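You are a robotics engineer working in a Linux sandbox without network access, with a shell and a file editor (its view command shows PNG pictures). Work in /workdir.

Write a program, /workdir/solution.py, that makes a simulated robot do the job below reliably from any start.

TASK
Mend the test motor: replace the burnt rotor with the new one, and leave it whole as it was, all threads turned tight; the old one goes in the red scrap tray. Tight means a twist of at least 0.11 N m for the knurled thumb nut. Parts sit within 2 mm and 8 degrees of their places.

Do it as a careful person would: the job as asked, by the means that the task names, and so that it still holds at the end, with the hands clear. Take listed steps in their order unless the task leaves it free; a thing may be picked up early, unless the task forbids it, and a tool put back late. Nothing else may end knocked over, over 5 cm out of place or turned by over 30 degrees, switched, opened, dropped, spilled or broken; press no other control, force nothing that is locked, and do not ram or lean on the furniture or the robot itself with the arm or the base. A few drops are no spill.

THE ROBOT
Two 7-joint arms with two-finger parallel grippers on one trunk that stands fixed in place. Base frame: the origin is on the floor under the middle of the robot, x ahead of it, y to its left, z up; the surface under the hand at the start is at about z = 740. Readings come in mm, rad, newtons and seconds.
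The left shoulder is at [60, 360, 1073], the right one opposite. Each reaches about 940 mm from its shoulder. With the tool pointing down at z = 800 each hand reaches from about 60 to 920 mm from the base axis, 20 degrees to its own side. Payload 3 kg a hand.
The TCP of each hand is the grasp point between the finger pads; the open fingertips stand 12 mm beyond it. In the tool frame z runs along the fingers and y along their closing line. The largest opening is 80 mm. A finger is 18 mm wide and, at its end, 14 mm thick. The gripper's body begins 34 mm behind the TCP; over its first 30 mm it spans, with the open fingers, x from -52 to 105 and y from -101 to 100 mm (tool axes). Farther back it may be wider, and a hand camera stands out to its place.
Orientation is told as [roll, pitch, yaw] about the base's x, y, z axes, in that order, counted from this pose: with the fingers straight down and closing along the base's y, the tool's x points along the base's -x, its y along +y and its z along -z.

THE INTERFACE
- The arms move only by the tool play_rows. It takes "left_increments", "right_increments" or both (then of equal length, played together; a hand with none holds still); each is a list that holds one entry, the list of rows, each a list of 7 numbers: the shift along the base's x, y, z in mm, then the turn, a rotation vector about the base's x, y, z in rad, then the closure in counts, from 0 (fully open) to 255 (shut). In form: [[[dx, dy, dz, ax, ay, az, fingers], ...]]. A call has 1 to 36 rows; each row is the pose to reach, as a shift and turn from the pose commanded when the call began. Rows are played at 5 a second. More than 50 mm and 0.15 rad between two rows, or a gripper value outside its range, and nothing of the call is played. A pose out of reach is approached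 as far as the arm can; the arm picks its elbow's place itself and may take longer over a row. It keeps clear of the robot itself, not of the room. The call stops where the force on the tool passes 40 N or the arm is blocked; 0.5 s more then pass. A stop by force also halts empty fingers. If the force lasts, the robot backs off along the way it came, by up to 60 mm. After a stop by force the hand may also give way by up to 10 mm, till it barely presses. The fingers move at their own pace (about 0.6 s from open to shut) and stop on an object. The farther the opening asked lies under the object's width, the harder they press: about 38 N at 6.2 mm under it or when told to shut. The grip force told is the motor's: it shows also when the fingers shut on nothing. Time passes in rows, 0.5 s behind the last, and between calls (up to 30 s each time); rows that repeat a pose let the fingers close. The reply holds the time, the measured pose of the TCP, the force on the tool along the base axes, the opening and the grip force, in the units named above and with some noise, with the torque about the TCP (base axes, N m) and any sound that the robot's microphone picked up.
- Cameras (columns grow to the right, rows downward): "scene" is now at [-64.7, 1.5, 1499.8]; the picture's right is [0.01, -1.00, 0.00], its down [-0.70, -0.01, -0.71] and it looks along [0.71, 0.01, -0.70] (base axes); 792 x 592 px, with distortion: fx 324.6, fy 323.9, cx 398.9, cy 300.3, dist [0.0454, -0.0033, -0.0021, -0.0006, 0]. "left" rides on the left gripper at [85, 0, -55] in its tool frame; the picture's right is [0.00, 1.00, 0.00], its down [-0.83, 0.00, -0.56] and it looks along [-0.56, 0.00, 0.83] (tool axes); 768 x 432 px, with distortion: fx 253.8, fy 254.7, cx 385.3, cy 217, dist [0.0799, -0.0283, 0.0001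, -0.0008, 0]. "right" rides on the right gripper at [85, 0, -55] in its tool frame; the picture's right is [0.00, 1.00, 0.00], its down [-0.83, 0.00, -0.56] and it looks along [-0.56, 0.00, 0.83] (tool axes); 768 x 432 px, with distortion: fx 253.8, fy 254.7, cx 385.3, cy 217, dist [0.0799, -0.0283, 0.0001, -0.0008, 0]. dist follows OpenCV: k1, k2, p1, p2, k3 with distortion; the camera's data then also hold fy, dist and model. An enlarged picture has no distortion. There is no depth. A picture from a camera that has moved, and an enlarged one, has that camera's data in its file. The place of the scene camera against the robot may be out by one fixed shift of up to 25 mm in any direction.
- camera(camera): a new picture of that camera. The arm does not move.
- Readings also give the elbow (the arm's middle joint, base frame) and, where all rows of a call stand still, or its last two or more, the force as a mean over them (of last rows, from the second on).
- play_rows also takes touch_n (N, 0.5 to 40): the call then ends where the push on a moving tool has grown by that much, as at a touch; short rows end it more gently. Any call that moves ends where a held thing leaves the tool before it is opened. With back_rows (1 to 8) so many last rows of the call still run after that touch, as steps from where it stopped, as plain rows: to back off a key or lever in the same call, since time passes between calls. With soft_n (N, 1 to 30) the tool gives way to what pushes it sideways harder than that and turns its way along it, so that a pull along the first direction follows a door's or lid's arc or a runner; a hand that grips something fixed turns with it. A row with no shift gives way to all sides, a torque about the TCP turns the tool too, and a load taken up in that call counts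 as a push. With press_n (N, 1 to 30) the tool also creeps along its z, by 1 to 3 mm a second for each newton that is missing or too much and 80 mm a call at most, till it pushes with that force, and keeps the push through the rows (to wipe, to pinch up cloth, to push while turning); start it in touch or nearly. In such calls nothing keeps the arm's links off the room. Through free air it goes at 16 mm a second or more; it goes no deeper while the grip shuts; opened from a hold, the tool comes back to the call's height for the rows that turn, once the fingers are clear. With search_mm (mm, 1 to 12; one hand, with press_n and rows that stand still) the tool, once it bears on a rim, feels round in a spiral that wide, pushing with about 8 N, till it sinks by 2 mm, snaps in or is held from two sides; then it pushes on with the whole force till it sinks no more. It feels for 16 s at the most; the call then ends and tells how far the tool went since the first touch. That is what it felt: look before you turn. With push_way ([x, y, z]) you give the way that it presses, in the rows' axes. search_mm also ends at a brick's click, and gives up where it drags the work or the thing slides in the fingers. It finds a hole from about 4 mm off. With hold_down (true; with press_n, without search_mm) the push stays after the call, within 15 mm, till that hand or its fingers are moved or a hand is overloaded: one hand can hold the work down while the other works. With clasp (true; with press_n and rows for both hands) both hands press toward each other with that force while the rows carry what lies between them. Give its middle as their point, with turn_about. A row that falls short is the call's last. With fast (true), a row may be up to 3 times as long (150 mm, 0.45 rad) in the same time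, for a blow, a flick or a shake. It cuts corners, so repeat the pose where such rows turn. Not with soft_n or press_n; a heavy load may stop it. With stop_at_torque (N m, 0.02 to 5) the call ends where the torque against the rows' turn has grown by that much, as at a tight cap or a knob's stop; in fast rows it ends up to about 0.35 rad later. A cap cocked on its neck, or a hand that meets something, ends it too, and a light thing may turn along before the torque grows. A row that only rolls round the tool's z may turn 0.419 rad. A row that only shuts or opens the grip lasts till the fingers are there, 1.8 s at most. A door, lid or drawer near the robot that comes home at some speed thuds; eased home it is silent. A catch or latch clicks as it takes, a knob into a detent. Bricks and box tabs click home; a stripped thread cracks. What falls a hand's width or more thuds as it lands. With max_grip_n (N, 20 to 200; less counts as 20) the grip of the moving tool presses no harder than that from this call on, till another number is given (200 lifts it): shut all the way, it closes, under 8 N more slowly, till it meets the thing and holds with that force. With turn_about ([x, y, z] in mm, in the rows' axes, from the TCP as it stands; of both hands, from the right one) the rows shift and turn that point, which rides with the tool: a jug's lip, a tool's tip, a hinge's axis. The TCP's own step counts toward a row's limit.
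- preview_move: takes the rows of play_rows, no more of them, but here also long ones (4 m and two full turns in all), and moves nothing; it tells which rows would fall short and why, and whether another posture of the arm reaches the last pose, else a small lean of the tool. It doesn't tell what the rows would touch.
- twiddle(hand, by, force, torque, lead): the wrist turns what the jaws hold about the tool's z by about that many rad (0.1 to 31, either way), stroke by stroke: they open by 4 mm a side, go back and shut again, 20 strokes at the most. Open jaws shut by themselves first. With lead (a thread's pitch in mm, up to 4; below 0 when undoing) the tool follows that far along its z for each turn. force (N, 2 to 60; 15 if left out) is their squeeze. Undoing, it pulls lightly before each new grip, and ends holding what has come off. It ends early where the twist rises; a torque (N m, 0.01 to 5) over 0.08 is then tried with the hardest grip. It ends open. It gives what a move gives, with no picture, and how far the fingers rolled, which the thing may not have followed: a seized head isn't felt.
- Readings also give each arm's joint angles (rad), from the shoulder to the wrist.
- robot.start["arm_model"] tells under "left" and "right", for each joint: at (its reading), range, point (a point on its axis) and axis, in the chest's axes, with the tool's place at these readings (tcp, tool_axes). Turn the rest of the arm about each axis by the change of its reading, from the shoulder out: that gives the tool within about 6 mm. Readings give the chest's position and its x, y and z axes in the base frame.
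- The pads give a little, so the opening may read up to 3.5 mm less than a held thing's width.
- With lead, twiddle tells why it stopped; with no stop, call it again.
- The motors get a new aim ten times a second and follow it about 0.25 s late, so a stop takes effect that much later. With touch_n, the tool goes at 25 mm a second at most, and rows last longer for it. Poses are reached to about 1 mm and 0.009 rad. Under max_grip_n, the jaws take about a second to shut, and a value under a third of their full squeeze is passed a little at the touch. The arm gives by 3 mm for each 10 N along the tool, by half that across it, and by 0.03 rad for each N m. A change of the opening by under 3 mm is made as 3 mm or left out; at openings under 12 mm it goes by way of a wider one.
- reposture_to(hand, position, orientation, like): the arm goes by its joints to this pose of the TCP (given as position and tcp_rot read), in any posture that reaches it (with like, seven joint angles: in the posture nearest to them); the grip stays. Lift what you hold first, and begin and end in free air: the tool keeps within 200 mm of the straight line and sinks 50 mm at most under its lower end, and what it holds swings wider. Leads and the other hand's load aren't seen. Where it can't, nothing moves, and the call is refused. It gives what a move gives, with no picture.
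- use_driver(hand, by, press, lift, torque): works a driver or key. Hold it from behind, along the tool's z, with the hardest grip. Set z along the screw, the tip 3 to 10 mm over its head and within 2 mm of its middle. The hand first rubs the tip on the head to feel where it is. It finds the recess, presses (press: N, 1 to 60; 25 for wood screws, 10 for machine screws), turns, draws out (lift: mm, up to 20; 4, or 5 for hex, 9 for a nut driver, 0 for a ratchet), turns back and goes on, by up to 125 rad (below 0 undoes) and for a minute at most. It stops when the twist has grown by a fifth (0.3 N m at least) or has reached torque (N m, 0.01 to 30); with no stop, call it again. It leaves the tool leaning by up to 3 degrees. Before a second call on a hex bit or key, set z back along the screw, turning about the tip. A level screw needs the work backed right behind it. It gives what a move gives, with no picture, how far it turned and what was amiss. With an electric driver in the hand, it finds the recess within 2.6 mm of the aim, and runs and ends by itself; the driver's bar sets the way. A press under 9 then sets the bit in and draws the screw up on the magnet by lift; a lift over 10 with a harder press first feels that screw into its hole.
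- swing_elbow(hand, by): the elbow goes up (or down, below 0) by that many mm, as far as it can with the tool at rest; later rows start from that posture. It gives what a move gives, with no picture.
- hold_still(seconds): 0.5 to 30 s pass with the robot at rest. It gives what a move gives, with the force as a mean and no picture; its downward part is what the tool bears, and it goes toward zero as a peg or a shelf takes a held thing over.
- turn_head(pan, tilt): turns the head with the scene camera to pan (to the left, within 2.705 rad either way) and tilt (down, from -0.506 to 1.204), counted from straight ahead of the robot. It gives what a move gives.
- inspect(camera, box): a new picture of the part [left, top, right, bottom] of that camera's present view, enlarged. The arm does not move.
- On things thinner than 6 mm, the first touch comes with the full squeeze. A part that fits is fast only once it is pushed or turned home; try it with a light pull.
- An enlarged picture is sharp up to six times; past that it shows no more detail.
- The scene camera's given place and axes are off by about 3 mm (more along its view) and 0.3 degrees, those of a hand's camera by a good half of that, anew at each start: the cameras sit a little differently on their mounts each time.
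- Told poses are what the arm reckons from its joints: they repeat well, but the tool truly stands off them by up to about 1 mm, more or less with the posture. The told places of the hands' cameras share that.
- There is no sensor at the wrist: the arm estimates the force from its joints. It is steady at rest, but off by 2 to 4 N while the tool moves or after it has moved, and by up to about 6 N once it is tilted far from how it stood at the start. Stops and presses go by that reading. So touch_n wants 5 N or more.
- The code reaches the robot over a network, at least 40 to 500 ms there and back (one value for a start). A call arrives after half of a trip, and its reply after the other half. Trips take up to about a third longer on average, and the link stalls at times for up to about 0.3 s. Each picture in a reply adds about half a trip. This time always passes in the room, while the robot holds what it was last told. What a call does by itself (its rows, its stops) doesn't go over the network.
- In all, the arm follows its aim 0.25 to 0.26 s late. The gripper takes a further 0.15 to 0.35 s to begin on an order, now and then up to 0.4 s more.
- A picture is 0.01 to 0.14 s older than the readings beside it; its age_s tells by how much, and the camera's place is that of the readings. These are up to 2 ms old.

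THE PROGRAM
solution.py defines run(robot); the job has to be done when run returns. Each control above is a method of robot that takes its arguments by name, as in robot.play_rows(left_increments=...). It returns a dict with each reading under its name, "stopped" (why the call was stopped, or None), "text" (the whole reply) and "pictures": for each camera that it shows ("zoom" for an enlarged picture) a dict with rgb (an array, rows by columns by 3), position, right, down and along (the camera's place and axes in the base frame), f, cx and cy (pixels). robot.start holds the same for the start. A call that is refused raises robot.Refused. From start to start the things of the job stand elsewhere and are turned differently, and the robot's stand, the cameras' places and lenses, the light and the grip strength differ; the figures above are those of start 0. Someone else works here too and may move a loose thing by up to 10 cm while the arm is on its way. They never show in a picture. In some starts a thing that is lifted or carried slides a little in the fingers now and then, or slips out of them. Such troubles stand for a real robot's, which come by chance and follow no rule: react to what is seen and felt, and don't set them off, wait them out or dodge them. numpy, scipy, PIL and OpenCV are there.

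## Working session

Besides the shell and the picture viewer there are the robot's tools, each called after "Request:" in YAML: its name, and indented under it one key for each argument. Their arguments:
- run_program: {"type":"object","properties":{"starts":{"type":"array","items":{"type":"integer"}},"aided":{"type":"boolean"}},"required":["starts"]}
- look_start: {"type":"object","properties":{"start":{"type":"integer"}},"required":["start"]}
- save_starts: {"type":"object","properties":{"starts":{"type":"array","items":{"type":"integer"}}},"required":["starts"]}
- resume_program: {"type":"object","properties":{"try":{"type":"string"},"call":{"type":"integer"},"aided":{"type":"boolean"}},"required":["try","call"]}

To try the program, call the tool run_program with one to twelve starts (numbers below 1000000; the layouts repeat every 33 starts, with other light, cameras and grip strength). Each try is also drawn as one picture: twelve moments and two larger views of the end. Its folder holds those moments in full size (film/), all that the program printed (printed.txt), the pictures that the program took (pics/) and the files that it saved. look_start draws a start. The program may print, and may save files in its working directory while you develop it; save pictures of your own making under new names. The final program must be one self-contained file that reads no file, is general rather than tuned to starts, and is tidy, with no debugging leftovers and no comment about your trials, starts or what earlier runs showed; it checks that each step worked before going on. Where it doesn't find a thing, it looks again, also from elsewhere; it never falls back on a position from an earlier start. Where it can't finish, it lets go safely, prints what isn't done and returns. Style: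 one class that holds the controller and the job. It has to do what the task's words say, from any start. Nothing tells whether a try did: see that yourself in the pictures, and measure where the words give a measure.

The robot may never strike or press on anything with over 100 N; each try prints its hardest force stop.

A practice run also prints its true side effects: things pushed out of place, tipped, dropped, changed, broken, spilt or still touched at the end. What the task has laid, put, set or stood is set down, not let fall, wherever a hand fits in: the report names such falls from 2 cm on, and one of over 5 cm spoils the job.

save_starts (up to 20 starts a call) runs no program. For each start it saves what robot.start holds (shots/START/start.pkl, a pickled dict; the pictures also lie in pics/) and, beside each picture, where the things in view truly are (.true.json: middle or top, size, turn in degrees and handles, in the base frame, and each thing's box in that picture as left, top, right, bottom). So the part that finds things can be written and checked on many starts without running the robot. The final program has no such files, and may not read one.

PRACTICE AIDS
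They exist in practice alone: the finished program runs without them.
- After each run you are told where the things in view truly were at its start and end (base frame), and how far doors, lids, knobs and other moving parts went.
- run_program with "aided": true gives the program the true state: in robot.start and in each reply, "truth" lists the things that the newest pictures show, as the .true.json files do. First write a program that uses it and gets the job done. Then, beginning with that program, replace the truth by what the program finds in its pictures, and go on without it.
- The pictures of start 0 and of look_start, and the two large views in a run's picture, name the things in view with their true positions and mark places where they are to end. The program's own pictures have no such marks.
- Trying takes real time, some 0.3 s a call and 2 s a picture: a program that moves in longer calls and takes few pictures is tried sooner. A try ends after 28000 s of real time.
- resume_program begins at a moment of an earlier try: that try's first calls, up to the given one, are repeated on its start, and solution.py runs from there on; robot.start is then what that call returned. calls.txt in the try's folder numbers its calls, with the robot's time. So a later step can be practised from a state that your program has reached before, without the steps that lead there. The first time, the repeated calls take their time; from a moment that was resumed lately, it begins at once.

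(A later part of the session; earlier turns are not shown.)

```bash
cd /workdir/dev; cat src/d_look.py
```

```text
    # ---- Looking

    def camera_model(self, hand):
        lens = optics(self.state["pictures"][hand])
        mount = compose(inverse(self.pose(hand)), (lens.place, lens.axes.T))
        return SimpleNamespace(lens=lens, told=mount, mount=mount, mat=None)

    def picture(self, hand, point=None, size=0.0):
        """A view from the hand's camera: all that it sees, or a field of that size round a point."""
        camera, load = self.cameras[hand], self.held[hand]
        if point is None:
            picture = self.robot.camera(camera=hand)["pictures"][hand]
        else:
            lens = mounted(camera.lens, compose(self.pose(hand), camera.mount))
            pixel, depth = project(lens, point)
            half = np.clip(lens.focal[1] * size / 2 / max(depth, 50), 36, lens.size[1] / 2)
            pixel = np.clip(pixel, half, lens.size - half)
            box = [*map(float, pixel - half), *map(float, pixel + half)]
            picture = self.robot.inspect(camera=hand, box=box)["pictures"]["zoom"]
        view = optics(picture)
        view.tool = compose((view.place, view.axes.T), inverse(camera.told))
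        view = mounted(view, compose(view.tool, camera.mount))
        view.own = [(finger_shape(self.width(hand)), *view.tool)]
        if load:
            view.own.append((SHAPES[load.name], *compose(view.tool, inverse(load.pose))))
        view.rgb = cv2.GaussianBlur(picture["rgb"].astype(np.float32), (0, 0), 0.8)
        if camera.mat is None:
            camera.mat = mat_tones(view)
        view.shares = colour_shares(view.rgb, camera.mat)
        return view

    def survey(self):
        """A view of the bench from each hand. The first time, each camera's true mount is found from the pads."""
        for hand in sorted(HANDS, key=lambda hand: SIDE[hand] * self.aim[hand][0][1]):
            self.travel(hand, SURVEY_POSE[hand])
        views = []
        for hand, camera in self.cameras.items():
            first, view = camera.mat is None, self.picture(hand)
            if first:
                close = self.picture(hand, view.tool[0], 60)
                close.own = []
                tool, quality = fit([close], [], pad_shape(self.width(hand)), close.tool, [2] * 3 + [0.003] * 3, 5)
                if quality > 0.15:
                    camera.mount = compose(inverse(tool), (close.place, close.axes.T))
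            views.append(mounted(view, compose(view.tool, camera.mount)))
        return views

    def lookout(self, point, height, views=()):
        """Takes a hand to where it sees the point from so high, and from a side that the views don't show."""
        poses = [backed((point, slanted(azimuth, tilt)), height / np.cos(tilt))
                 for tilt in (0, -0.35, 0.35, -0.7) for azimuth in np.arange(12) * np.pi / 6]
        eyes = np.array([compose(pose, self.cameras[self.working].mount)[0] for pose in poses])
        fresh = np.min([np.full(len(eyes), 150)] + [np.linalg.norm(eyes - view.place, axis=1) for view in views], 0)
        worth = fresh / 30 + 6 * (cast(point + UP * 5, eyes - point, self.scene())[0] > 1) + 8 * unit(eyes - point)[:, 2]
        choices = sorted(((min(mark, 12) + gain + 2 * (hand == self.working), hand, number) for hand in HANDS
                          for number, (mark, gain) in enumerate(zip(self.rate(hand, poses, 50), worth)) if mark > 4),
                         reverse=True)
        if not choices:
            return None
        hand = choices[0][1]
        self.take_turn(hand)
        self.travel(hand, *[poses[number] for _, which, number in choices if which == hand])
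        return hand

    def spot(self, name, views):
        """The pose at which a thing fits the views best, and how well it does."""
        shape, scene, part = SHAPES[name], self.scene(name), name in SEATS

        def allowed(p, R):
            if name == "leaflet":
                return (np.abs(p[:, 0] - 600) < 150) & (np.abs(p[:, 1]) < 400) & (R[:, 0, 0] > 0.8)
            raised_top = part and np.linalg.norm((p - self.things["motor"][0])[:, :2], axis=1) < 70
            return (np.abs(p[:, 0] - 780) < 300) & (np.abs(p[:, 1]) < 540) & ((p[:, 2] < TABLE + 55) | raised_top)

        rests, spread = [(TABLE, EYE)], (10, 10, 0.5, 0.003, 0.003, 0.2)
        if part:
            rests = [(TABLE + top + foot(shape, R), R) for R in RESTS[kind(name)] for top in (0, 12, 70, 102)]
            spread = (10, 10, 5, 0.15, 0.15, 0.2)
        poses = search(views, scene, shape, KEYS[name], rests, allowed, 0.5 * part)
        if part:
            poses.append(self.seat(name))
        reach = np.clip(shape.radius / 8, 4, 20)
        return max((fit(views, scene, shape, pose, spread, reach) for pose in poses),
                   key=lambda result: result[1], default=(None, 0.0))

    def find(self, name, views):
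        """Looks for a missing thing in the views, then in new ones from ever farther round its last place."""
        for shift in [(0, 0)] * 4 + [(0, 220), (0, -220), (130, 0), (-90, 130), (-90, -130), (0, 400), (0, -400)]:
            pose, quality = self.spot(name, views[-3:]) if len(views) > 1 else (None, 0.0)
            if name in SEATS and quality > 0.15:
                hand = self.lookout(pose[0], 110, views[-2:])
                close = [self.picture(hand, pose[0], 2 * SHAPES[name].radius + 40)] if hand else []
                pose, quality = self.spot(name, close + views[-2:])
            if quality > 0.33:
                return pose
            point = np.clip(self.missing[name] + (*shift, 0), (620, -420, TABLE), (900, 420, TABLE))
            hand = self.lookout(point, 200 if name in SEATS else 340, views)
            if hand:
                views.append(self.picture(hand))
        raise RuntimeError("the %s is nowhere to be seen" % name)

    def find_missing(self):
        views = [] if set(self.missing) <= set(SEATS) else self.survey()
        for name in list(self.missing):
            pose = self.find(name, views)
            del self.missing[name]
            if name == "whole":
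                self.things.update(base=pose, motor=pose)
                self.working = "left" if pose[0][1] > 0 else "right"
                self.things.update({part: self.seat(part) for part in SEATS if part != "new rotor"})
            else:
                self.things[name] = squared(name, pose) if name in SEATS else pose

    def lose(self, name, place, why="is not where it was"):
        self.things.pop(name, None)
        self.missing[name] = place
        raise RuntimeError("the %s %s" % (name, why))

    def seat(self, name):
        return compose(self.things["motor"], (np.array(SEATS[name], float), EYE))

    def height(self, name):
        """How high a part stands over its seat; infinite unless it is on the motor and in line with the seat."""
        if name not in self.things:
            return np.inf
        p, R = compose(inverse(self.seat(name)), self.things[name])
        return p[2] if np.hypot(*p[:2]) < 5 and R[2, 2] > 0.98 else np.inf

    def see_motor(self, view, *skip):
        """Fits the motor, which is a little loose on its base, and moves the parts on it along."""
        old = self.things["motor"]
        parts = {name: compose(inverse(old), self.things[name]) for name in SEATS if self.height(name) < np.inf}
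        sure = [name for name in parts if name not in skip]
        shape = solid(PIECES["motor"] + [piece for name in sure for piece in moved(PIECES[name], *parts[name])])
        guess = np.append(old[0][:2], TABLE), turn(swing(old[1][:, 2], UP)) @ old[1]
        pose, quality = fit([view], self.scene("motor", *sure), shape, guess, (2, 2, 1, 0.001, 0.001, 0.03))
        if quality > 0.25:
            self.things.update({name: compose(pose, at) for name, at in parts.items()}, motor=pose)

    def look(self, hand, name):
        """Sees where a part stands now, and returns how far that is from where it was thought to be."""
        before, shape = self.things[name], SHAPES[name]
        if self.height(name) < np.inf:
            view = self.picture(hand, raised(self.things["motor"], 90)[0], 115)
            self.see_motor(view, name)
            spread = (0.3, 0.3, 3, 0.01, 0.01, 0.01)
        else:
            view = self.picture(hand, before[0], 2 * shape.radius + 30)
            spread = (5, 5, 1, 0.04, 0.04, 0.2)
        pose, quality = fit([view], self.scene(name), shape, self.things[name], spread, 6)
        if quality < 0.3:
            self.lose(name, before[0])
        self.things[name] = squared(name, pose)
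        return np.linalg.norm(pose[0] - before[0]) + apart(pose, before)[1] * shape.radius

    def see_load(self, hand, view):
        """Sees how the held part sits in the fingers; returns whether it could be made out."""
        load = self.held[hand]
        shape, *guess = view.own.pop()
        pose, quality = fit([view], self.scene(), shape, guess, (2, 0.3, 2, 0.01, 0.08, 0.01), 6, view.tool[1])
        if quality > 0.3:
            load.pose = compose(inverse(pose), view.tool)
        view.own.append((shape, *compose(view.tool, inverse(load.pose))))
        return quality > 0.3

    def look_at_load(self, hand):
        load = self.held[hand]
        middle = compose(self.aim[hand], inverse(load.pose))[0]
        return self.see_load(hand, self.picture(hand, middle, 2 * SHAPES[load.name].radius + 30))
```

```bash
cd /workdir/dev; cat src/e_handle.py
```

```text
    # ---- Planning

    def holds(self, hand, name, poses, in_part, opening):
        """The ways for the tool to stand at a pose in a part's frame with the part at one of the poses, best first."""
        fingers, found = finger_boxes(opening), []
        for number, (p, R) in enumerate(poses):
            for same in SAME[kind(name)]:
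                tool = compose((p, R @ same), in_part)
                rise = max(TABLE + 1.5 - heights(placed(fingers, *tool))[0].min(), 0) if tool[1][2, 2] < -0.54 else 99
                if rise < 9:
                    found.append(SimpleNamespace(tool=raised(tool, rise), rise=rise, part=(p, R @ same), number=number))
        marks = self.rate(hand, [backed(hold.tool, by) for hold in found for by in (0, 25, 50)], opening, name)
        marks = marks.reshape(-1, 3).min(1)
        for hold, mark in zip(found, marks):
            turning = np.linalg.norm(rotvec(hold.tool[1] @ self.aim[hand][1].T))
            hold.mark = min(mark, 12) - hold.rise / 3
            hold.worth = hold.mark - 3 * hold.number / len(poses) - turning / 2
        return sorted((hold for hold, mark in zip(found, marks) if mark > 1), key=lambda hold: -hold.worth)

    def plan(self, name, goals, grips):
        """The hand and the grip that serve best to take a part to one of the goals, or None."""
        best, best_worth = None, -np.inf
        for grip in sorted(grips, key=lambda grip: grip.cost):
            for hand in sorted(HANDS, key=lambda hand: hand != self.working):
                mark, cost = 12, grip.cost + 2 * (hand != self.working)
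                for poses, in_part in (([self.things[name]], grip.pose), (goals, grip.shut)):
                    if mark - cost > best_worth:
                        holds = self.holds(hand, name, poses, in_part, grip.opening)
                        mark = min(mark, max((hold.mark for hold in holds), default=-np.inf))
                if mark - cost > best_worth:
                    best, best_worth = (hand, grip), mark - cost
        return best

    def spots(self, name, hands, rest, in_part):
        """Poses of a part on free places of the mat near the motor, where one of the hands has room for it."""
        shape = SHAPES[name]
        grid = np.array([(x, y, TABLE) for x in range(600, 930, 40) for y in range(-480, 481, 40)])
        grid = grid[point_gap(grid, self.obstacles("table", name)).min(1) > shape.radius + 30]
        cost = np.linalg.norm(grid - self.things["motor"][0], axis=1)
        if name != "new rotor" and "new rotor" in self.things:
            cost += 2 * np.maximum(180 - np.linalg.norm(grid - self.things["new rotor"][0], axis=1), 0)
        yaws = turn(np.outer(np.arange(0, 12, 12 if kind(name) == "nut" else 1), UP * np.pi / 6))
        poses = [(p + UP * foot(shape, rest), yaw @ rest) for p in grid[cost.argsort()] for yaw in yaws]
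        tools = [raised(compose(pose, in_part), 2) for pose in poses]
        marks = np.max([self.rate(hand, tools, 50, name) for hand in hands], 0)
        return [pose for pose, mark in zip(poses, marks) if mark > min(marks.max() - 3, 10)][:5 * len(yaws)]

    # ---- Picking up and setting down

    def pick(self, hand, name, grip):
        """Picks a part up; returns False if it turned out to lie otherwise than planned for."""
        self.take_turn(hand)
        self.opening[hand] = grip.opening
        holds = self.holds(hand, name, [self.things[name]], grip.pose, grip.opening)
        self.travel(hand, *[backed(hold.tool, 50) for hold in holds])
        if self.look(hand, name) > 6:
            return False
        holds = self.holds(hand, name, [self.things[name]], grip.pose, grip.opening)
        holds = [hold for hold in holds if np.linalg.norm(rotvec(hold.tool[1] @ self.aim[hand][1].T)) < 0.2]
        if not holds:
            return False
        tool = holds[0].tool
        self.move(hand, backed(tool, 30))
        if self.feel(hand, tool, 5.0) > 3 or not self.shut(hand, grip):
            self.release(hand, grip.opening)
            self.lose(name, tool[0], "could not be gripped")
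        lift = LIFTS[kind(name)][0] if self.height(name) < np.inf else 30
        offset = tool[1].T @ (self.aim[hand][0] - raised(tool, -holds[0].rise)[0]) * [1, 0, 1]
        self.take_on(hand, name, grip, offset)
        self.move(hand, raised(self.aim[hand], lift), 10.0)
        return True

    def shut(self, hand, grip):
        self.jaws(hand, 0)
        return abs(self.width(hand) - grip.width) < 4.5

    def take_on(self, hand, name, grip, offset=np.zeros(3)):
        self.things.pop(name, None)
        self.laid.discard(name)
        self.held[hand] = SimpleNamespace(name=name, pose=compose(grip.shut, (offset, EYE)), width=grip.width)

    def release(self, hand, opening):
        self.held[hand] = None
        self.jaws(hand, opening)
        self.move(hand, backed(self.aim[hand], 50), 15.0)

    def take(self, name, goals, grips):
        """Picks a part up with one of the grips that suits a goal; first lays it handier, if need be."""
        rest, work = RESTS[kind(name)][0], GRIPS[kind(name)][0]
        for _ in range(6):
            direct = self.plan(name, goals, grips)
            if direct:
                if self.pick(direct[0], name, direct[1]):
                    return direct[0]
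                continue
            able = [hand for hand in HANDS if any(self.holds(hand, name, goals, g.shut, g.opening) for g in grips)]
            spots = self.spots(name, able or HANDS, rest, work.pose)
            staged = self.plan(name, leaned(name, spots), GRIPS[kind(name)])
            if not staged:
                self.hand_over(name)
            elif self.pick(staged[0], name, staged[1]):
                self.set_down(staged[0], spots)
        raise RuntimeError("the %s can't be taken in hand" % name)

    def hand_over(self, name):
        """Rights a part that has fallen over by passing it from one hand to the other, and sets it down."""
        def body(grip):
            return placed(np.concatenate([HAND, finger_boxes(grip.opening)]), *grip.shut)

        work = [grip for grip in GRIPS[kind(name)] if not grip.cost]
        grips = [grip for grip in GRIPS[kind(name)] if box_gap(body(grip), body(work[0])).min() > 3]
        first = self.plan(name, [self.things[name]], grips)
        if not first:
            raise RuntimeError("the %s lies where no hand can take it" % name)
        giver, taker = first[0], HANDS[first[0] == "left"]
        if not self.pick(giver, name, first[1]):
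            return
        self.look_at_load(giver)
        load = self.held[giver]
        across = turn(swing(unit(work[0].pose[1][:, 2] - load.pose[1][:, 2]), np.array([0, SIDE[giver], 0])))
        options = [((np.array([x, y, TABLE + z]), turn(UP * yaw) @ turn([0, roll, 0]) @ across), grip)
                   for x in (680, 760) for y in (0, 130, -130) for z in (170, 240) for yaw in (0, 0.4, -0.4)
                   for roll in np.arange(12) * np.pi / 6 for grip in work]
        giving = [compose(pose, load.pose) for pose, _ in options]
        taking = [compose(pose, grip.pose) for pose, grip in options]
        marks = np.min([self.rate(giver, giving, 50), self.rate(taker, taking, 50),
                        self.rate(taker, [backed(tool, 60) for tool in taking], 50)], 0)
        best = np.argmax(np.minimum(marks, 15) - [tool[0][2] / 50 + 5 * tool[1][2, 2] for tool in taking])
        grip = options[best][1]
        self.travel(giver, giving[best])
        self.look_at_load(giver)
        tool = compose(compose(self.aim[giver], inverse(load.pose)), grip.pose)
        self.opening[taker] = grip.opening
        self.travel(taker, backed(tool, 60))
        if self.feel(taker, tool, 5.0) > 3 or not self.shut(taker, grip):
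            self.release(taker, grip.opening)
            raise RuntimeError("the %s could not be passed to the other hand" % name)
        self.take_on(taker, name, grip)
        self.release(giver, first[1].opening)
        self.put_aside(taker)

    def bring(self, hand, goals, height):
        """Carries the held part to so high over the best of the goals, and returns the hold for that."""
        load = self.held[hand]
        self.take_turn(hand)
        holds = self.holds(hand, load.name, goals, load.pose, load.width + 12)
        return holds[self.travel(hand, *[raised(hold.tool, height) for hold in holds])]

    def set_down(self, hand, rests):
        """Sets the held part down by feel, so that it comes to lie in one of the poses, and looks at it."""
        load = self.held[hand]
        hold = self.bring(hand, leaned(load.name, rests), 30)
        self.look_at_load(hand)
        tool = raised(compose(hold.part, load.pose), hold.rise)
        self.move(hand, raised(tool, 12), 15.0)
        self.feel(hand, raised(tool, -1))
        self.things[load.name] = squared(load.name, rests[hold.number % len(rests)])
        self.laid.add(load.name)
        self.release(hand, load.width + 12)
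        self.look(hand, load.name)

    def put_aside(self, hand):
        """Sets the held part down on a free place, as upright as the grip allows."""
        load = self.held[hand]
        for rest in RESTS[kind(load.name)]:
            spots = self.spots(load.name, [hand], rest, load.pose)
            if self.holds(hand, load.name, leaned(load.name, spots), load.pose, load.width + 12):
                return self.set_down(hand, spots)
        raise RuntimeError("there is no place to set the %s down" % load.name)

    # ---- Fitting parts

    def take_to_fit(self, name):
        return self.take(name, [self.seat(name)], [grip for grip in GRIPS[kind(name)] if not grip.cost])

    def line_up(self, hand, tool):
        """Looks at the held part and the motor on the way down; returns the tool's pose with the part seated."""
        load = self.held[hand]
        for lift in LIFTS[kind(load.name)]:
            self.move(hand, raised(tool, lift), 12.0)
            middle = compose(self.aim[hand], inverse(load.pose))[0]
            top = np.append(self.seat(load.name)[0][:2], TABLE + 85)
            view = self.picture(hand, (middle + top) / 2, abs(middle - top)[2] + 2 * SHAPES[load.name].radius + 20)
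            if not self.see_load(hand, view):
                raise RuntimeError("the %s has shifted in the fingers" % load.name)
            self.see_motor(view)
            p, R = self.seat(load.name)
            axes = tool[1] @ load.pose[1].T
            if kind(load.name) == "nut":
                askew = np.hypot(*load.pose[0][:2]) > 2.5 or abs(axes[2, 2]) < 0.992
                tool = compose((p, axes), load.pose)
            else:
                tool = compose((p, R if load.name == "bridge" else turn(swing(axes[:, 2], UP)) @ axes), load.pose)
                askew = self.rate(hand, [tool], load.width + 8)[0] < 0
            if askew:
                raise RuntimeError("the %s sits askew in the fingers" % load.name)
        self.move(hand, raised(tool, lift), 12.0)
        return tool

    def press(self, hand, tool, force):
        """Presses the held part down; if it stays well over the pose, feels round for the way in."""
        self.rows(hand, [self.row(hand)] * 10, press_n=force, push_way=[0, 0, -1])
        if self.pose(hand)[0][2] > tool[0][2] + 3:
            self.rows(hand, [self.row(hand)] * 3, press_n=force, push_way=[0, 0, -1], search_mm=3)

    def install(self, name):
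        """Puts the rotor or the bridge in its seat."""
        if self.height(name) > 1.5:
            hand = self.take_to_fit(name)
            load = self.held[hand]
            tool = self.line_up(hand, self.bring(hand, [self.seat(name)], LIFTS[kind(name)][0]).tool)
            if self.feel(hand, raised(tool, 3)) > 3 or name == "bridge":
                self.press(hand, raised(tool, 1), 8)
            self.things[name] = self.seat(name)
            self.release(hand, load.width + 12)
            self.look(hand, name)
        if self.height(name) > 1.5:
            raise RuntimeError("the %s has not gone home" % name)

    def clear_away(self, name):
        """Gets a part off the motor and its base."""
        if np.linalg.norm((self.things[name][0] - self.things["base"][0])[:2]) < 70:
            spots = self.spots(name, HANDS, RESTS[kind(name)][0], GRIPS[kind(name)][0].pose)
            self.put_aside(self.take(name, leaned(name, spots), GRIPS[kind(name)]))

    def in_tray(self, name):
        return (np.abs(compose(inverse(self.things["tray"]), self.things[name])[0]) < (60, 75, 35)).all()

    def tray_poses(self, name):
        return [compose(self.things["tray"], (level(yaw) * 6 + UP * (3 + foot(SHAPES[name], LYING)), turn(UP * yaw) @ LYING))
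                for yaw in np.arange(12) * np.pi / 6]

    def scrap(self, name):
        """Lays a part in the tray; one that has only fallen in is laid anew, if it can be gripped."""
        goals, grips = leaned(name, self.tray_poses(name)), GRIPS[kind(name)]
        if self.in_tray(name) and (name in self.laid or not self.plan(name, goals, grips)):
            return
        hand = self.take(name, goals, grips)
        self.bring(hand, goals, 70)
        old = self.things["tray"]
        pose, quality = fit([self.picture(hand)], self.scene("tray"), SHAPES["tray"], old, (5, 5, 0.5, 0.003, 0.003, 0.1), 8)
        if quality < 0.25:
            self.lose("tray", old[0])
        self.things["tray"] = pose
        self.set_down(hand, self.tray_poses(name))
        if not self.in_tray(name):
            raise RuntimeError("the %s is not in the tray" % name)

    # ---- The nuts

    def wound(self, hand, name, way):
        """The tool's pose on a seated nut with the wrist at the start of a stroke; way 1 tightens and -1 undoes."""
        p = compose(self.seat(name), GRIPS["nut"][0].pose)[0]
        q = self.postures(hand, p[None], DOWN[None])[0][0]
        to_middle = (self.arms[hand]["range"][6].mean() - q[6]) * self.miss(hand, q, p, DOWN)[1][6, 5]
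        return p, upright(to_middle + way * STROKE / 2)

    def straddle(self, name, way):
        """Sets a hand's open fingers round a nut that is on its stud, and returns the hand."""
        choice = self.plan(name, [self.things[name]], GRIPS["nut"][:1])
        if not choice:
            raise RuntimeError("no hand reaches the %s" % name)
        hand = choice[0]
        self.take_turn(hand)
        self.opening[hand] = 27
        self.travel(hand, raised(self.wound(hand, name, way), 45))
        self.look(hand, name)
        tool = raised(self.wound(hand, name, way), np.clip(self.height(name), 0, THREAD))
        self.move(hand, raised(tool, 15))
        if self.feel(hand, tool) > 3:
            self.release(hand, 27)
            self.lose(name, tool[0], "could not be gripped")
        return hand

    def stroke(self, hand, way, pivot=np.zeros(3), **options):
        """Turns a nut as far as the wrist goes, about a point so far from the TCP, lets go and turns back."""
        spins = np.outer(np.linspace(0, STROKE, 14), way * self.aim[hand][1][:, 2])
        self.opening[hand] = 0
        shifts = pivot - turn(spins) @ pivot + spins * LEAD / STROKE
        stopped = self.rows(hand, [self.row(hand, shift, spin) for shift, spin in zip(shifts, spins)], **options)
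        gripped = abs(self.width(hand) - GRIPS["nut"][0].width) < 4.5
        self.opening[hand] = 27
        if stopped or not gripped or self.rows(hand, [self.row(hand, spin=-spin) for spin in spins]):
            self.release(hand, 27)
            raise RuntimeError("a nut could not be turned")

    def twiddle(self, hand, way, **options):
        """Lets the wrist turn a nut on till there is a reason to stop, and returns that."""
        for _ in range(3):
            stopped = self.call("twiddle", hand=hand, by=way * 18, lead=way * PITCH, force=30, **options)
            self.reset_aim(hand)
            if stopped:
                return stopped
        return ""

    def unscrew(self, name):
        if self.height(name) == np.inf:
            return self.clear_away(name)
        hand = self.straddle(name, -1)
        for _ in range(int((THREAD + 0.4 - max(self.height(name), 0.5)) / LEAD)):
            self.stroke(hand, -1)
        if "come off" not in self.twiddle(hand, -1):
            self.release(hand, 27)
            raise RuntimeError("the %s has not come off" % name)
        self.opening[hand] = 0
        self.take_on(hand, name, GRIPS["nut"][0])
        self.move(hand, raised(self.aim[hand], 15), 10.0)
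        self.put_aside(hand)

    def screw_on(self, name):
        if self.height(name) > THREAD + 2:
            hand = self.take_to_fit(name)
            load, tool = self.held[hand], self.wound(hand, name, 1)
            self.travel(hand, raised(tool, LIFTS["nut"][0]))
            tool = self.line_up(hand, tool)
            self.press(hand, raised(tool, THREAD), 5)
            self.held[hand], self.things[name] = None, raised(self.seat(name), THREAD - LEAD)
            self.stroke(hand, 1, tool[1] @ inverse(load.pose)[0] * [1, 1, 0], press_n=5)
            self.release(hand, 27)
        hand = self.straddle(name, 1)
        for _ in range(int((min(self.height(name), THREAD - LEAD) - 0.7) / LEAD)):
            self.stroke(hand, 1)
        tight = "torque" in self.twiddle(hand, 1, torque=0.2)
        self.things[name] = self.seat(name)
        self.release(hand, 27)
        self.look(hand, name)
        if not tight or self.height(name) > 1.5:
            raise RuntimeError("the %s is not tight on the bridge" % name)

    # ---- The job

    def tidy_up(self):
        """Gets ready for a step: everything is found and the hands are empty."""
        for hand in HANDS:
            if not self.held[hand] and self.opening[hand] < 20:
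                self.jaws(hand, max(self.width(hand) + 12, 30))
        self.find_missing()
        for hand in HANDS:
            if self.held[hand]:
                self.put_aside(hand)

    def attempt(self, action, *arguments):
        try:
            action(*arguments)
            return True
        except (RuntimeError, self.robot.Refused) as fault:
            print("Trouble:", fault)
            return False

    def withdraw(self, hand):
        if self.held[hand]:
            self.attempt(self.put_aside, hand)
        self.travel(hand, REST_POSE[hand])

    def mend(self):
        steps = [("take off", self.unscrew, nut) for nut in NUTS]
        steps += [("take off", self.clear_away, "bridge"), ("scrap", self.scrap, "burnt rotor"),
                  ("put in", self.install, "new rotor"), ("put on", self.install, "bridge")]
        steps += [("tighten", self.screw_on, nut) for nut in NUTS]
        for hand in HANDS:
            self.attempt(self.move, hand, raised(self.aim[hand], max(SURVEY_POSE[hand][0][2] - self.aim[hand][0][2], 0)))
        faults = 0
        while steps and faults < 7:
            if self.attempt(self.tidy_up) and self.attempt(*steps[0][1:]):
                steps, faults = steps[1:], 0
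            else:
                faults += 1
        for hand in sorted(HANDS, key=lambda hand: hand != self.working):
            self.attempt(self.withdraw, hand)
        if steps:
            print("Not done:", ", ".join("%s the %s" % (deed, name) for deed, _, name in steps))
        else:
            print("The motor is mended.")


def run(robot):
    MotorRepair(robot).mend()
```

```bash
cd /workdir/dev; cat fake.py; cat dbg.py; cat mk.sh; cat off.py; cat /tmp/d6.py; ls /workdir /workdir/runs | head -50
```

```text
"""kinematic stand-in with ideal sight, to catch logic errors before a run.  fake.py [-s slip_prob] starts..."""
import sys,os,glob,pickle,time,numpy as np
sys.path.insert(0,'/workdir/dev'); import viz
src=''.join(open(f).read() for f in sorted(glob.glob('/workdir/dev/src/*.py')))
exec(compile(src,'/tmp/all.py','exec')); open('/tmp/all.py','w').write(src)
np.set_printoptions(precision=1,suppress=True,linewidth=200)
def layout(s):
    T=viz.truth(s)
    for f in ('sl','sr'):
        fn=f'/workdir/runs/014_start{s}/{f}'
        if os.path.exists(fn+'.pkl'): T.update({t['name']:t for t in viz.load(fn)['truth'] if 'centre' in t})
    W={'table':(UP*740,EYE)}
    def pr(n): t=T[n]; return np.array([*t['centre'][:2],740.]),turn(UP*np.radians(t['yaw']-90))
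    p,R=pr('leaflet'); W['leaflet']=(p+R@[96,0,0],R); W['tray']=pr('red scrap tray'); W['base']=W['motor']=pr('motor frame')
    W['holder']=pr('rotor holder') if 'rotor holder' in T else (np.array([950,-400,740.]),EYE)
    for n in SEATS: W[n]=compose(W['motor'],(np.array(SEATS[n],float),EYE))
    t=T['new rotor']; ax=level(np.radians(t['yaw']+90)); ax[2]=np.sin(np.radians(t['tilt']-90)); ax=unit(ax)*(1 if s%33 in (0,9,20,31,32) else -1)*FLIPS
    W['new rotor']=squared('new rotor',(np.array(t['centre'])-ax*6+UP*.3,np.column_stack([UP,np.cross(ax,UP),ax])))
    return W
FLIPS=1
class Fake:
    class Refused(Exception): pass
    def __init__(s,start,slip,seed):
        s.start=viz.start(start); s.st={k:v for k,v in s.start.items() if k not in('pictures','arm_model')}; s.st['text']=''; s.st['stopped']=None
        s.m=MotorRepair(s); s.m.state=s.st; s.W=layout(start); s.hold={}; s.slip=slip; s.rng=np.random.default_rng(seed); s.worst=(99,''); s.pics=0; s.gap={n:0. for n in NUTS}; s.slips=0
    def out(s,stopped=None): s.st['stopped']=stopped; return dict(s.st)
    def setp(s,h,p,R,q):
        s.st[h+'_position']=list(map(float,np.round(p,1))); s.st[h+'_tcp_rot']=list(map(float,np.round(Rotation.from_matrix(R@DOWN).as_euler('xyz'),3))); s.st[h+'_joint angles']=list(map(float,np.round(q,3)))
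        if h in s.hold and s.hold[h][0] not in s.gap: s.W[s.hold[h][0]]=compose((p,R),s.hold[h][1])
    def seat(s,n): return compose(s.W['motor'],(np.array(SEATS[n],float),EYE))
    def jaws(s,h,w):
        tool=s.m.pose(h)
        if h in s.hold:
            n,_,width=s.hold[h]
            if w>width: del s.hold[h]; s.drop(n) if not any(v[0]==n for v in s.hold.values()) else 0
            else: w=width
        elif w<s.st[h+'_gripper_width']:
            pad=placed(boxes(((-9,-s.st[h+'_gripper_width']/2,-8),(9,s.st[h+'_gripper_width']/2,12))),*tool)
            for n in SEATS if w<1 else ():
                p,R=s.W[n]
                if box_gap(placed(SHAPES[n].boxes,p,R),pad).min()<-2:
                    c=[(np.linalg.norm(compose((p,R@S),g.pose)[0]-tool[0])+30*np.linalg.norm(rotvec(R@S@g.pose[1]@tool[1].T)),i) for i,g in enumerate(GRIPS[kind(n)]) for S in SAME[kind(n)]]
                    d,i=min(c); g=GRIPS[kind(n)][i]
                    if d>14: continue
                    if kind(n)=='rotor': y=tool[1][:,1]; R=turn(swing(R[:,2],unit(R[:,2]-y*(y@R[:,2]))))@R
                    s.hold[h]=(n,compose(inverse(tool),(p,R)),g.width-1); w=g.width-1
        s.st[h+'_gripper_width']=round(w,1)
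    def drop(s,n,wild=False):
        if n in s.gap: return
        p,R=s.W[n]; a=s.seat(n)
        if np.linalg.norm((p-a[0])[:2])<3 and abs(R[2,2])>.99 and p[2]-a[0][2]<20:
            if n in NUTS: s.gap[n]=THREAD; s.W[n]=raised(a,THREAD)
            else: s.W[n]=(a[0],R)
            return
        rests=RESTS[kind(n)]
        if wild:
            r=rests[s.rng.integers(len(rests))]
            for _ in range(200):
                R=turn(UP*s.rng.uniform(0,6.3))@r; q=np.append(p[:2]+s.rng.normal(0,45,2),740+foot(SHAPES[n],r))
                if 610<q[0]<900 and box_gap(placed(SHAPES[n].boxes,q,R),np.concatenate([placed(SHAPES[k].boxes,*v) for k,v in s.W.items() if k not in(n,'table')])).min()>3: break
            s.W[n]=(q,R); print('   ** slipped',n,q,R[2]); return
        ups=[S@r[2] for r in rests[:1]+(rests[1:] if n=='bridge' else []) for S in SAME[kind(n)]+[FLIP]]; u=max(ups,key=lambda u:u@R[2]); R=turn(swing(R@u,UP))@R
        fl=743 if (abs(compose(inverse(s.W['tray']),(p,R))[0][:2])<(60,75)).all() else 740
        fall=p[2]-fl-foot(SHAPES[n],R)
        if fall>12: print('   !! fall',n,fall)
        s.W[n]=(np.append(p[:2],fl+foot(SHAPES[n],R)),R)
    def play_rows(s,left_increments=None,right_increments=None,**k):
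        for h,rows in(('left',left_increments),('right',right_increments)):
            if not rows: continue
            rows=np.array(rows[0]); assert len(rows)<=36
            p,R=s.m.pose(h); poses=[(p+r[:3],turn(r[3:6])@R) for r in rows]
            if 'press_n' in k and h in s.hold and not rows[-1,3:6].any():
                n=s.hold[h][0]; poses=[raised((p,R),s.seat(n)[0][2]+THREAD*(n in NUTS)-s.W[n][0][2])]
                if n in NUTS: s.gap[n]=THREAD; s.W[n]=raised(s.seat(n),THREAD)
            for a,b in zip([(p,R)]+poses,poses):
                v=rotvec(b[1]@a[1].T); roll=np.linalg.norm(np.cross(v,a[1][:,2]))<5e-3
                assert np.linalg.norm(a[0]-b[0])<=50 and np.linalg.norm(v)<=(0.419 if roll else 0.15),(a,b)
            if np.linalg.norm(rows[0,:6])<1e-9: s.jaws(h,80-rows[0,6]*80/255)
            fine=[x for a,b in zip([(p,R)]+poses,poses) for x in line(a,b,step=8)]
            q=s.m.trace(h,s.m.joints(h),fine)
            if q is None: print('   !! cannot follow',h,poses[-1][0]); return s.out('out of reach')
            w=80-rows[-1,6]*80/255; n=s.hold[h][0] if h in s.hold else None
            P,RR=map(np.array,zip(*fine)); wd=s.st[h+'_gripper_width'] if n else min(w,s.st[h+'_gripper_width'])
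            for name,v in s.W.items():
                if name==n or name in SEATS and np.linalg.norm(v[0]-P[-1])<12: continue
                ar=placed(SHAPES[name].boxes,*v)
                tips=finger_boxes(wd)
                if n and name not in('motor','base','table','tray','bridge','new rotor','burnt rotor'): tips=np.concatenate([tips,placed(SHAPES[n].boxes,*s.hold[h][1])])
                g=s.m.clearance(h,q,P,RR,tips,ar).min()
                if g<s.worst[0] and name!='table' or g<-.5: s.worst=(float(round(g,1)),name,float(s.st['t']))
                if g<-1: print('   !! touch',h,name,round(g,1),poses[-1][0],'holding',n)
            if n in s.gap and abs(rows[-1,5])>3:
                s.gap[n]-=-rows[-1,5]*PITCH/6.283; s.W[n]=raised(s.seat(n),s.gap[n]); assert 0<s.gap[n]<THREAD+.01,s.gap
            s.setp(h,*poses[-1],q[-1]); s.jaws(h,w); s.st['t']=round(s.st['t']+.2*len(rows)+.7,1)
            if n and n not in s.gap and np.linalg.norm(poses[-1][0]-p)>60 and s.rng.random()<s.slip:
                del s.hold[h]; s.st[h+'_gripper_width']=0; s.drop(n,True); s.slips+=1; return s.out('left the tool')
        return s.out()
    def swing_elbow(s,hand,by):
        p,R=s.m.pose(hand); q,room=s.m.postures(hand,p[None],R[None])
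        if room[0]>0: s.setp(hand,p,R,q[0])
        s.st['t']+=1; return s.out()
    def twiddle(s,hand,by,**k):
        s.jaws(hand,0); n=s.hold[hand][0]; p,R=s.m.pose(hand)
        if by<0:
            s.st['t']+=(THREAD-s.gap.pop(n))/PITCH*6.28*4; s.hold[hand]=(n,inverse(GRIPS['nut'][0].pose),17); s.setp(hand,p+UP*5,R,s.m.joints(hand)); return s.out('it has come off its thread and is still held')
        s.st['t']+=s.gap[n]/PITCH*6.28*4; s.gap[n]=0; s.W[n]=s.seat(n); s.jaws(hand,27); return s.out('the twist at the wrist rose to the torque asked for')
class Blind(MotorRepair):
    def picture(self,hand,point=None,size=0):
        F.pics+=1; tool=self.pose(hand); c=self.cameras[hand]; v=mounted(c.lens,compose(tool,c.mount)); v.tool=tool; c.mat=0; load=self.held[hand]
        v.own=[None]+([(SHAPES[load.name],*compose(tool,inverse(load.pose)))] if load else []); return v
    def pick(self,hand,name,grip):
        if V: print('  pick',hand,name,'cost',round(grip.cost,1),self.things[name][0],'t',round(F.st['t']),round(time.time()-T0))
        return super().pick(hand,name,grip)
    def set_down(self,hand,rests):
        n=self.held[hand].name; super().set_down(hand,rests)
        if V: print('  set',hand,n,self.things[n][0],'t',round(F.st['t']),round(time.time()-T0))
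    def hand_over(self,name): print('  hand over',name); return super().hand_over(name)
def named(shape): return next((n for n in SHAPES if SHAPES[n] is shape),'motor').replace('whole','motor')
def visible(views,n):
    p=F.W[n][0]+UP*3; sc=[(SHAPES[k],*v) for k,v in F.W.items() if k!=n and n in SEATS and k!='table' and not(k in('motor','base','bridge') and np.linalg.norm((p-F.W['motor'][0])[:2])<40)]
    return any(inside(v,*project(v,p)) and cast(v.place,(p-v.place)[None],sc)[0][0]>.9 for v in views)
def fit(views,scene,shape,pose,spread,reach=4.,axes=EYE):
    if shape.radius<60 and not any(shape is x for x in SHAPES.values()): return pose,0
    n=named(shape); p,R=F.W[n]
    if n in SEATS:
        z=R[:,2]*(np.sign(R[:,2]@pose[1][:,2]) if n in NUTS else 1)
        R=turn(swing(pose[1][:,2],z))@pose[1] if n!='bridge' else max((R,R@FLIP),key=lambda r:np.trace(r.T@pose[1]))
    if np.linalg.norm(p-pose[0])>10 or np.linalg.norm(rotvec(R@pose[1].T))>.3: return pose,0
    if n!='motor' and not visible(views,n): print('   !! hidden',n); return pose,0
    return (p+F.rng.normal(0,.25,3),R),.6
def search(views,scene,shape,*a): n=named(shape); return [F.W[n]] if visible(views,n) else []
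if __name__=='__main__':
    a=sys.argv[1:]; slip=0; V='-v' in a; a=[x for x in a if x!='-v']; seed=0
    if '-s' in a: i=a.index('-s'); slip=float(a[i+1]); del a[i:i+2]
    if '-f' in a: a.remove('-f'); FLIPS=-1
    if '-r' in a: i=a.index('-r'); seed=int(a[i+1]); del a[i:i+2]
    for st in map(int,a or range(33)):
        F=Fake(st,slip,st+100*seed); T0=time.time(); print('== start',st); Blind(F).mend()
        ok=all(np.linalg.norm(F.W[n][0]-F.seat(n)[0])<1 for n in SEATS if n!='burnt rotor')
        print('   ',st,'OK' if ok else 'FAILED','sim',round(F.st['t']),'cpu',round(time.time()-T0),'pics',F.pics,'slips',F.slips,'worst',F.worst,flush=True)


import pickle, time
np.set_printoptions(precision=2, suppress=True, linewidth=200)
class Dbg(MotorRepair):
    verbose = True
    def call(self, control, **k):
        r = super().call(control, **k)
        l = self.state; self.ncall = getattr(self, 'ncall', 0) + 1
        with open('log.pkl', 'ab') as f: pickle.dump((control, k, {a: b for a, b in l.items() if a != 'pictures'}), f)
        h = k.get('hand') or ('left' if 'left_increments' in k else 'right')
        ex = [x[:150] for x in l['text'].split('\n') if not x.startswith(('left_', 'right_', 't:', 'chest', 'head', 'stops so far')) and 'joints allow' not in x]
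        if self.verbose or ex:
            print(' ', l['t'], control[:5], h[0], l[h + '_position'], l[h + '_tcp_rot'], 'F', l[h + '_wrist_force'], 'w', l[h + '_gripper_width'], l[h + '_gripper_force'], 'q', l[h + '_joint angles'][2], l[h + '_joint angles'][6], ex or '')
        return r
    def tell(self, *names, cam='right'):
        r = self.robot.camera(camera=cam)
        print('   truth', [(t['name'], t['centre'], t['yaw'], t.get('tilt')) for t in r.get('truth', []) if 'centre' in t and any(n in t['name'] for n in names)])
    def snap(self, h, name, P=None, size=80):
        if P is None:
            r = self.robot.camera(camera=h); p = r['pictures'][h]
        else:
            t, R = self.pose(h); c = t + R @ [85, 0, -55.]; A = R @ np.array([[0, 1, 0], [-.8266, 0, -.5627], [-.5627, 0, .8266]]).T
            q = A.T @ (np.array(P, float) - c); x = q[:2] / q[2]; x = x * (1 + .08 * (x @ x) - .028 * (x @ x) ** 2); u, v = 254 * x + [385, 217]; r = 254 * size / 2 / q[2]
            r = self.robot.inspect(camera=h, box=[float(b) for b in (max(0, u - r), max(0, v - r), min(768, u + r), min(432, v + r))]); p = r['pictures']['zoom']
        cv2.imwrite(name + '.png', p['rgb'][:, :, ::-1])
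        pickle.dump(dict(pic=p, last={k: v for k, v in self.state.items() if k != 'pictures'}, truth=r.get('truth')), open(name + '.pkl', 'wb'))
    def start0(self):
        Z = lambda x, y, a=0: (np.array([x, y, 740.]), turn(UP * np.radians(a)))
        self.things.update({'leaflet': Z(570, -121, 1), 'tray': Z(720, 105), 'holder': Z(720, -300), 'motor': Z(720, -120)})
        for h in HANDS:
            self.opening[h] = 0 if self.state[h + '_gripper_force'] > 5 else round(self.width(h))
#!/bin/bash
cd /workdir/dev; cat src/*.py dbg.py "$@" > /workdir/solution.py
"""offline helpers"""
import sys,glob,numpy as np,cv2,pickle,time
sys.path.insert(0,'/workdir/dev'); import viz
src=''.join(open(f).read() for f in sorted(glob.glob('/workdir/dev/src/*.py')))
open('/tmp/all.py','w').write(src); exec(compile(src,'/tmp/all.py','exec'))
np.set_printoptions(precision=2,suppress=True,linewidth=200)
STARTS=[0,2,5,9,10,13,14,20,21,25,29,31]
def dress(v,rgb,mat=None):
    v.raw=rgb; v.rgb=cv2.GaussianBlur(rgb.astype(np.float32),(0,0),0.8); v.mat=mat_tones(v) if mat is None else mat; v.shares=colour_shares(v.rgb,v.mat); return v
def draw(view,scene,up=1,col=(0,255,0),im=None):
    if im is None: im=cv2.resize(view.raw[:,:,::-1],None,fx=up,fy=up,interpolation=cv2.INTER_CUBIC)
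    for sh,p,R in scene:
        if sh.radius>1000: continue
        P,_=outline(view,sh,p,R,np.linalg.norm(p-view.place)/view.focal[0]*3/up)
        px,d=project(view,P); ok=(d>5)&(px>0).all(1)&(px<view.size).all(1); P,px,d=P[ok],px[ok],d[ok]
        if not len(P): continue
        dd,_,_=cast(view.place,(P-view.place)/d[:,None],scene)
        for u,v in ((px[dd>d-.3]+.5)*up-.5).round().astype(int):
            if v<im.shape[0] and u<im.shape[1]: im[v,u]=col
    return im
def sheet(ims,cols,out='/tmp/a.png'):
    h=max(i.shape[0] for i in ims); w=max(i.shape[1] for i in ims); S=np.zeros((h*-(-len(ims)//cols),w*cols,3),np.uint8)
    for k,i in enumerate(ims): S[k//cols*h:k//cols*h+i.shape[0],k%cols*w:k%cols*w+i.shape[1]]=i
    cv2.imwrite(out,S)
def pose_of(last,h): return np.array(last[h+'_position']),Rotation.from_euler('xyz',last[h+'_tcp_rot']).as_matrix()@DOWN
import sys; sys.path.insert(0,'/workdir/dev')
import fake; from fake import *
a=sys.argv[1:]
if '-f' in a: a.remove('-f'); fake.FLIPS=-1
for s in map(int,a):
  F=fake.F=Fake(s,0,0); m=Blind(F); m.things=dict(F.W)
  for n in ('bridge',*NUTS,'burnt rotor'): del m.things[n]
  name='new rotor'; p,R=m.things[name]; out=[]
  for h in HANDS:
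     for skew in (0,.2,-.2):
      c=[]
      for ro in np.arange(-6,7)*.13:
        for fl in (1,-1):
         c.append((compose((p,R@turn(UP*ro)),(np.array([19.5,0,.5]),turn([skew,0,0])@slanted(0,np.pi/2)@turn(UP*fl*np.pi/2))),ro,fl))
      mk=m.rate(h,[backed(t[0],b) for t in c for b in (0,25,50)],62,name).reshape(-1,3).min(1)
      out+=[(k,h[0],skew,*t[1:]) for k,t in zip(mk,c)]
  print(s,end=' ')
  for sk in (0,.3):
      o=max((o for o in out if abs(o[2])<=sk),key=lambda o:min(o[0],12)-abs(o[3]))
      print('  %.1f %s skew %.2f roll %.2f fl%d'%o,end='')
      if o[0]>6: break
  print(flush=True)
/workdir:
dev
mont.py
pics
runs
shots
solution.py
start0
tab.py

/workdir/runs:
002_start1
004_start0
005_start0
006_start0
007_start0
008_start0
009_start0
010_start0
011_start0
012_start0
013_start0
014_start0
014_start10
014_start13
014_start14
014_start2
014_start20
014_start21
014_start25
014_start29
014_start31
014_start5
014_start9
```

View /workdir/start0/pics/000_scene.png

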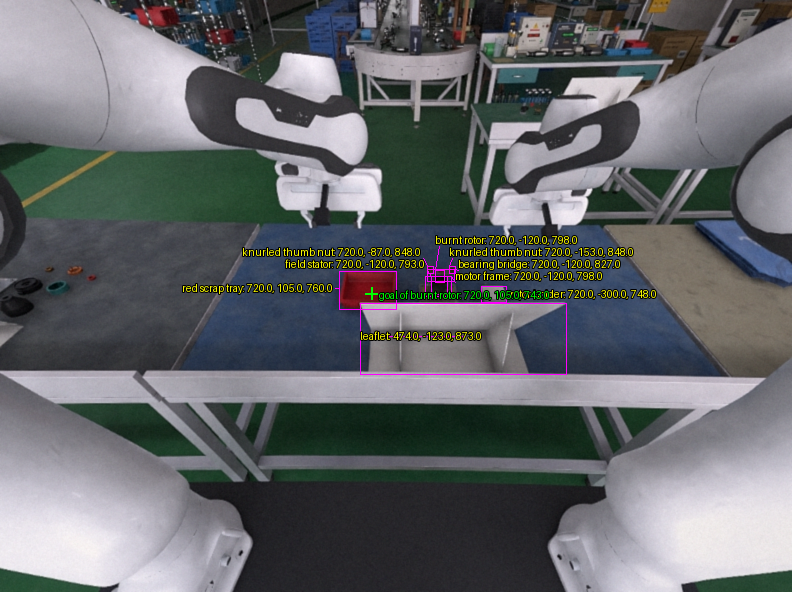

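```bash
cd /workdir/dev; cat viz.py | head -30; ls /workdir/runs/014_start0 | head -30; cat /workdir/runs/014_start0/calls.txt | head; ls /workdir/shots | wc -l
```

```text
import numpy as np,cv2,pickle,json
def proj(pic,P):
    P=np.atleast_2d(P); q=(P-pic['position'])@np.array([pic['right'],pic['down'],pic['along']]).T
    x,y=q[:,0]/q[:,2],q[:,1]/q[:,2]
    if 'dist' in pic:
        k1,k2,p1,p2,k3=pic['dist']; r=x*x+y*y; g=1+k1*r+k2*r*r+k3*r**3
        x,y=x*g+2*p1*x*y+p2*(r+2*x*x),y*g+p1*(r+2*y*y)+2*p2*x*y
    return np.c_[pic['cx']+pic['f']*x,pic['cy']+pic.get('fy',pic['f'])*y]
def ray(pic,uv):
    uv=np.atleast_2d(np.array(uv,float))
    K=np.array([[pic['f'],0,pic['cx']],[0,pic.get('fy',pic['f']),pic['cy']],[0,0,1]])
    n=cv2.undistortPoints(uv[:,None],K,np.array(pic.get('dist',np.zeros(5))))[:,0]
    return np.c_[n,np.ones(len(n))]@np.array([pic['right'],pic['down'],pic['along']])
def onplane(pic,uv,v,ax=2):
    r=ray(pic,uv); c=np.array(pic['position']); return c+r*((v-c[ax])/r[:,ax])[:,None]
def truth(s):
    T={}
    for c in ('scene','left','right'):
        for t in json.load(open(f'/workdir/shots/{s}/pics/000_{c}.true.json'))['things']:
            if 'top' not in t: T[t['name']]=t
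    return T
def start(s): return pickle.load(open(f'/workdir/shots/{s}/start.pkl','rb'))
def shot(f): return pickle.load(open(f,'rb'))
def load(f):
    d=pickle.load(open(f+'.pkl','rb'))
    if 'rgb' not in d['pic']: d['pic']['rgb']=cv2.imread(f+'.png')[:,:,::-1].copy()
    return d
calls.txt
film
film.png
fl.pkl
fl.png
fr.pkl
fr.png
log.pkl
m0.pkl
m0.png
m1.pkl
m1.png
pics
printed.txt
r.pkl
r.png
sl.pkl
sl.png
solution.py
sr.pkl
sr.png
w.pkl
w.png
1 1.4 s play_rows
2 2.4 s play_rows
3 3.6 s play_rows
4 5.1 s play_rows
5 5.2 s camera
6 5.4 s inspect
7 5.6 s camera
8 5.9 s inspect
9 8.0 s play_rows
10 9.8 s play_rows
35
```

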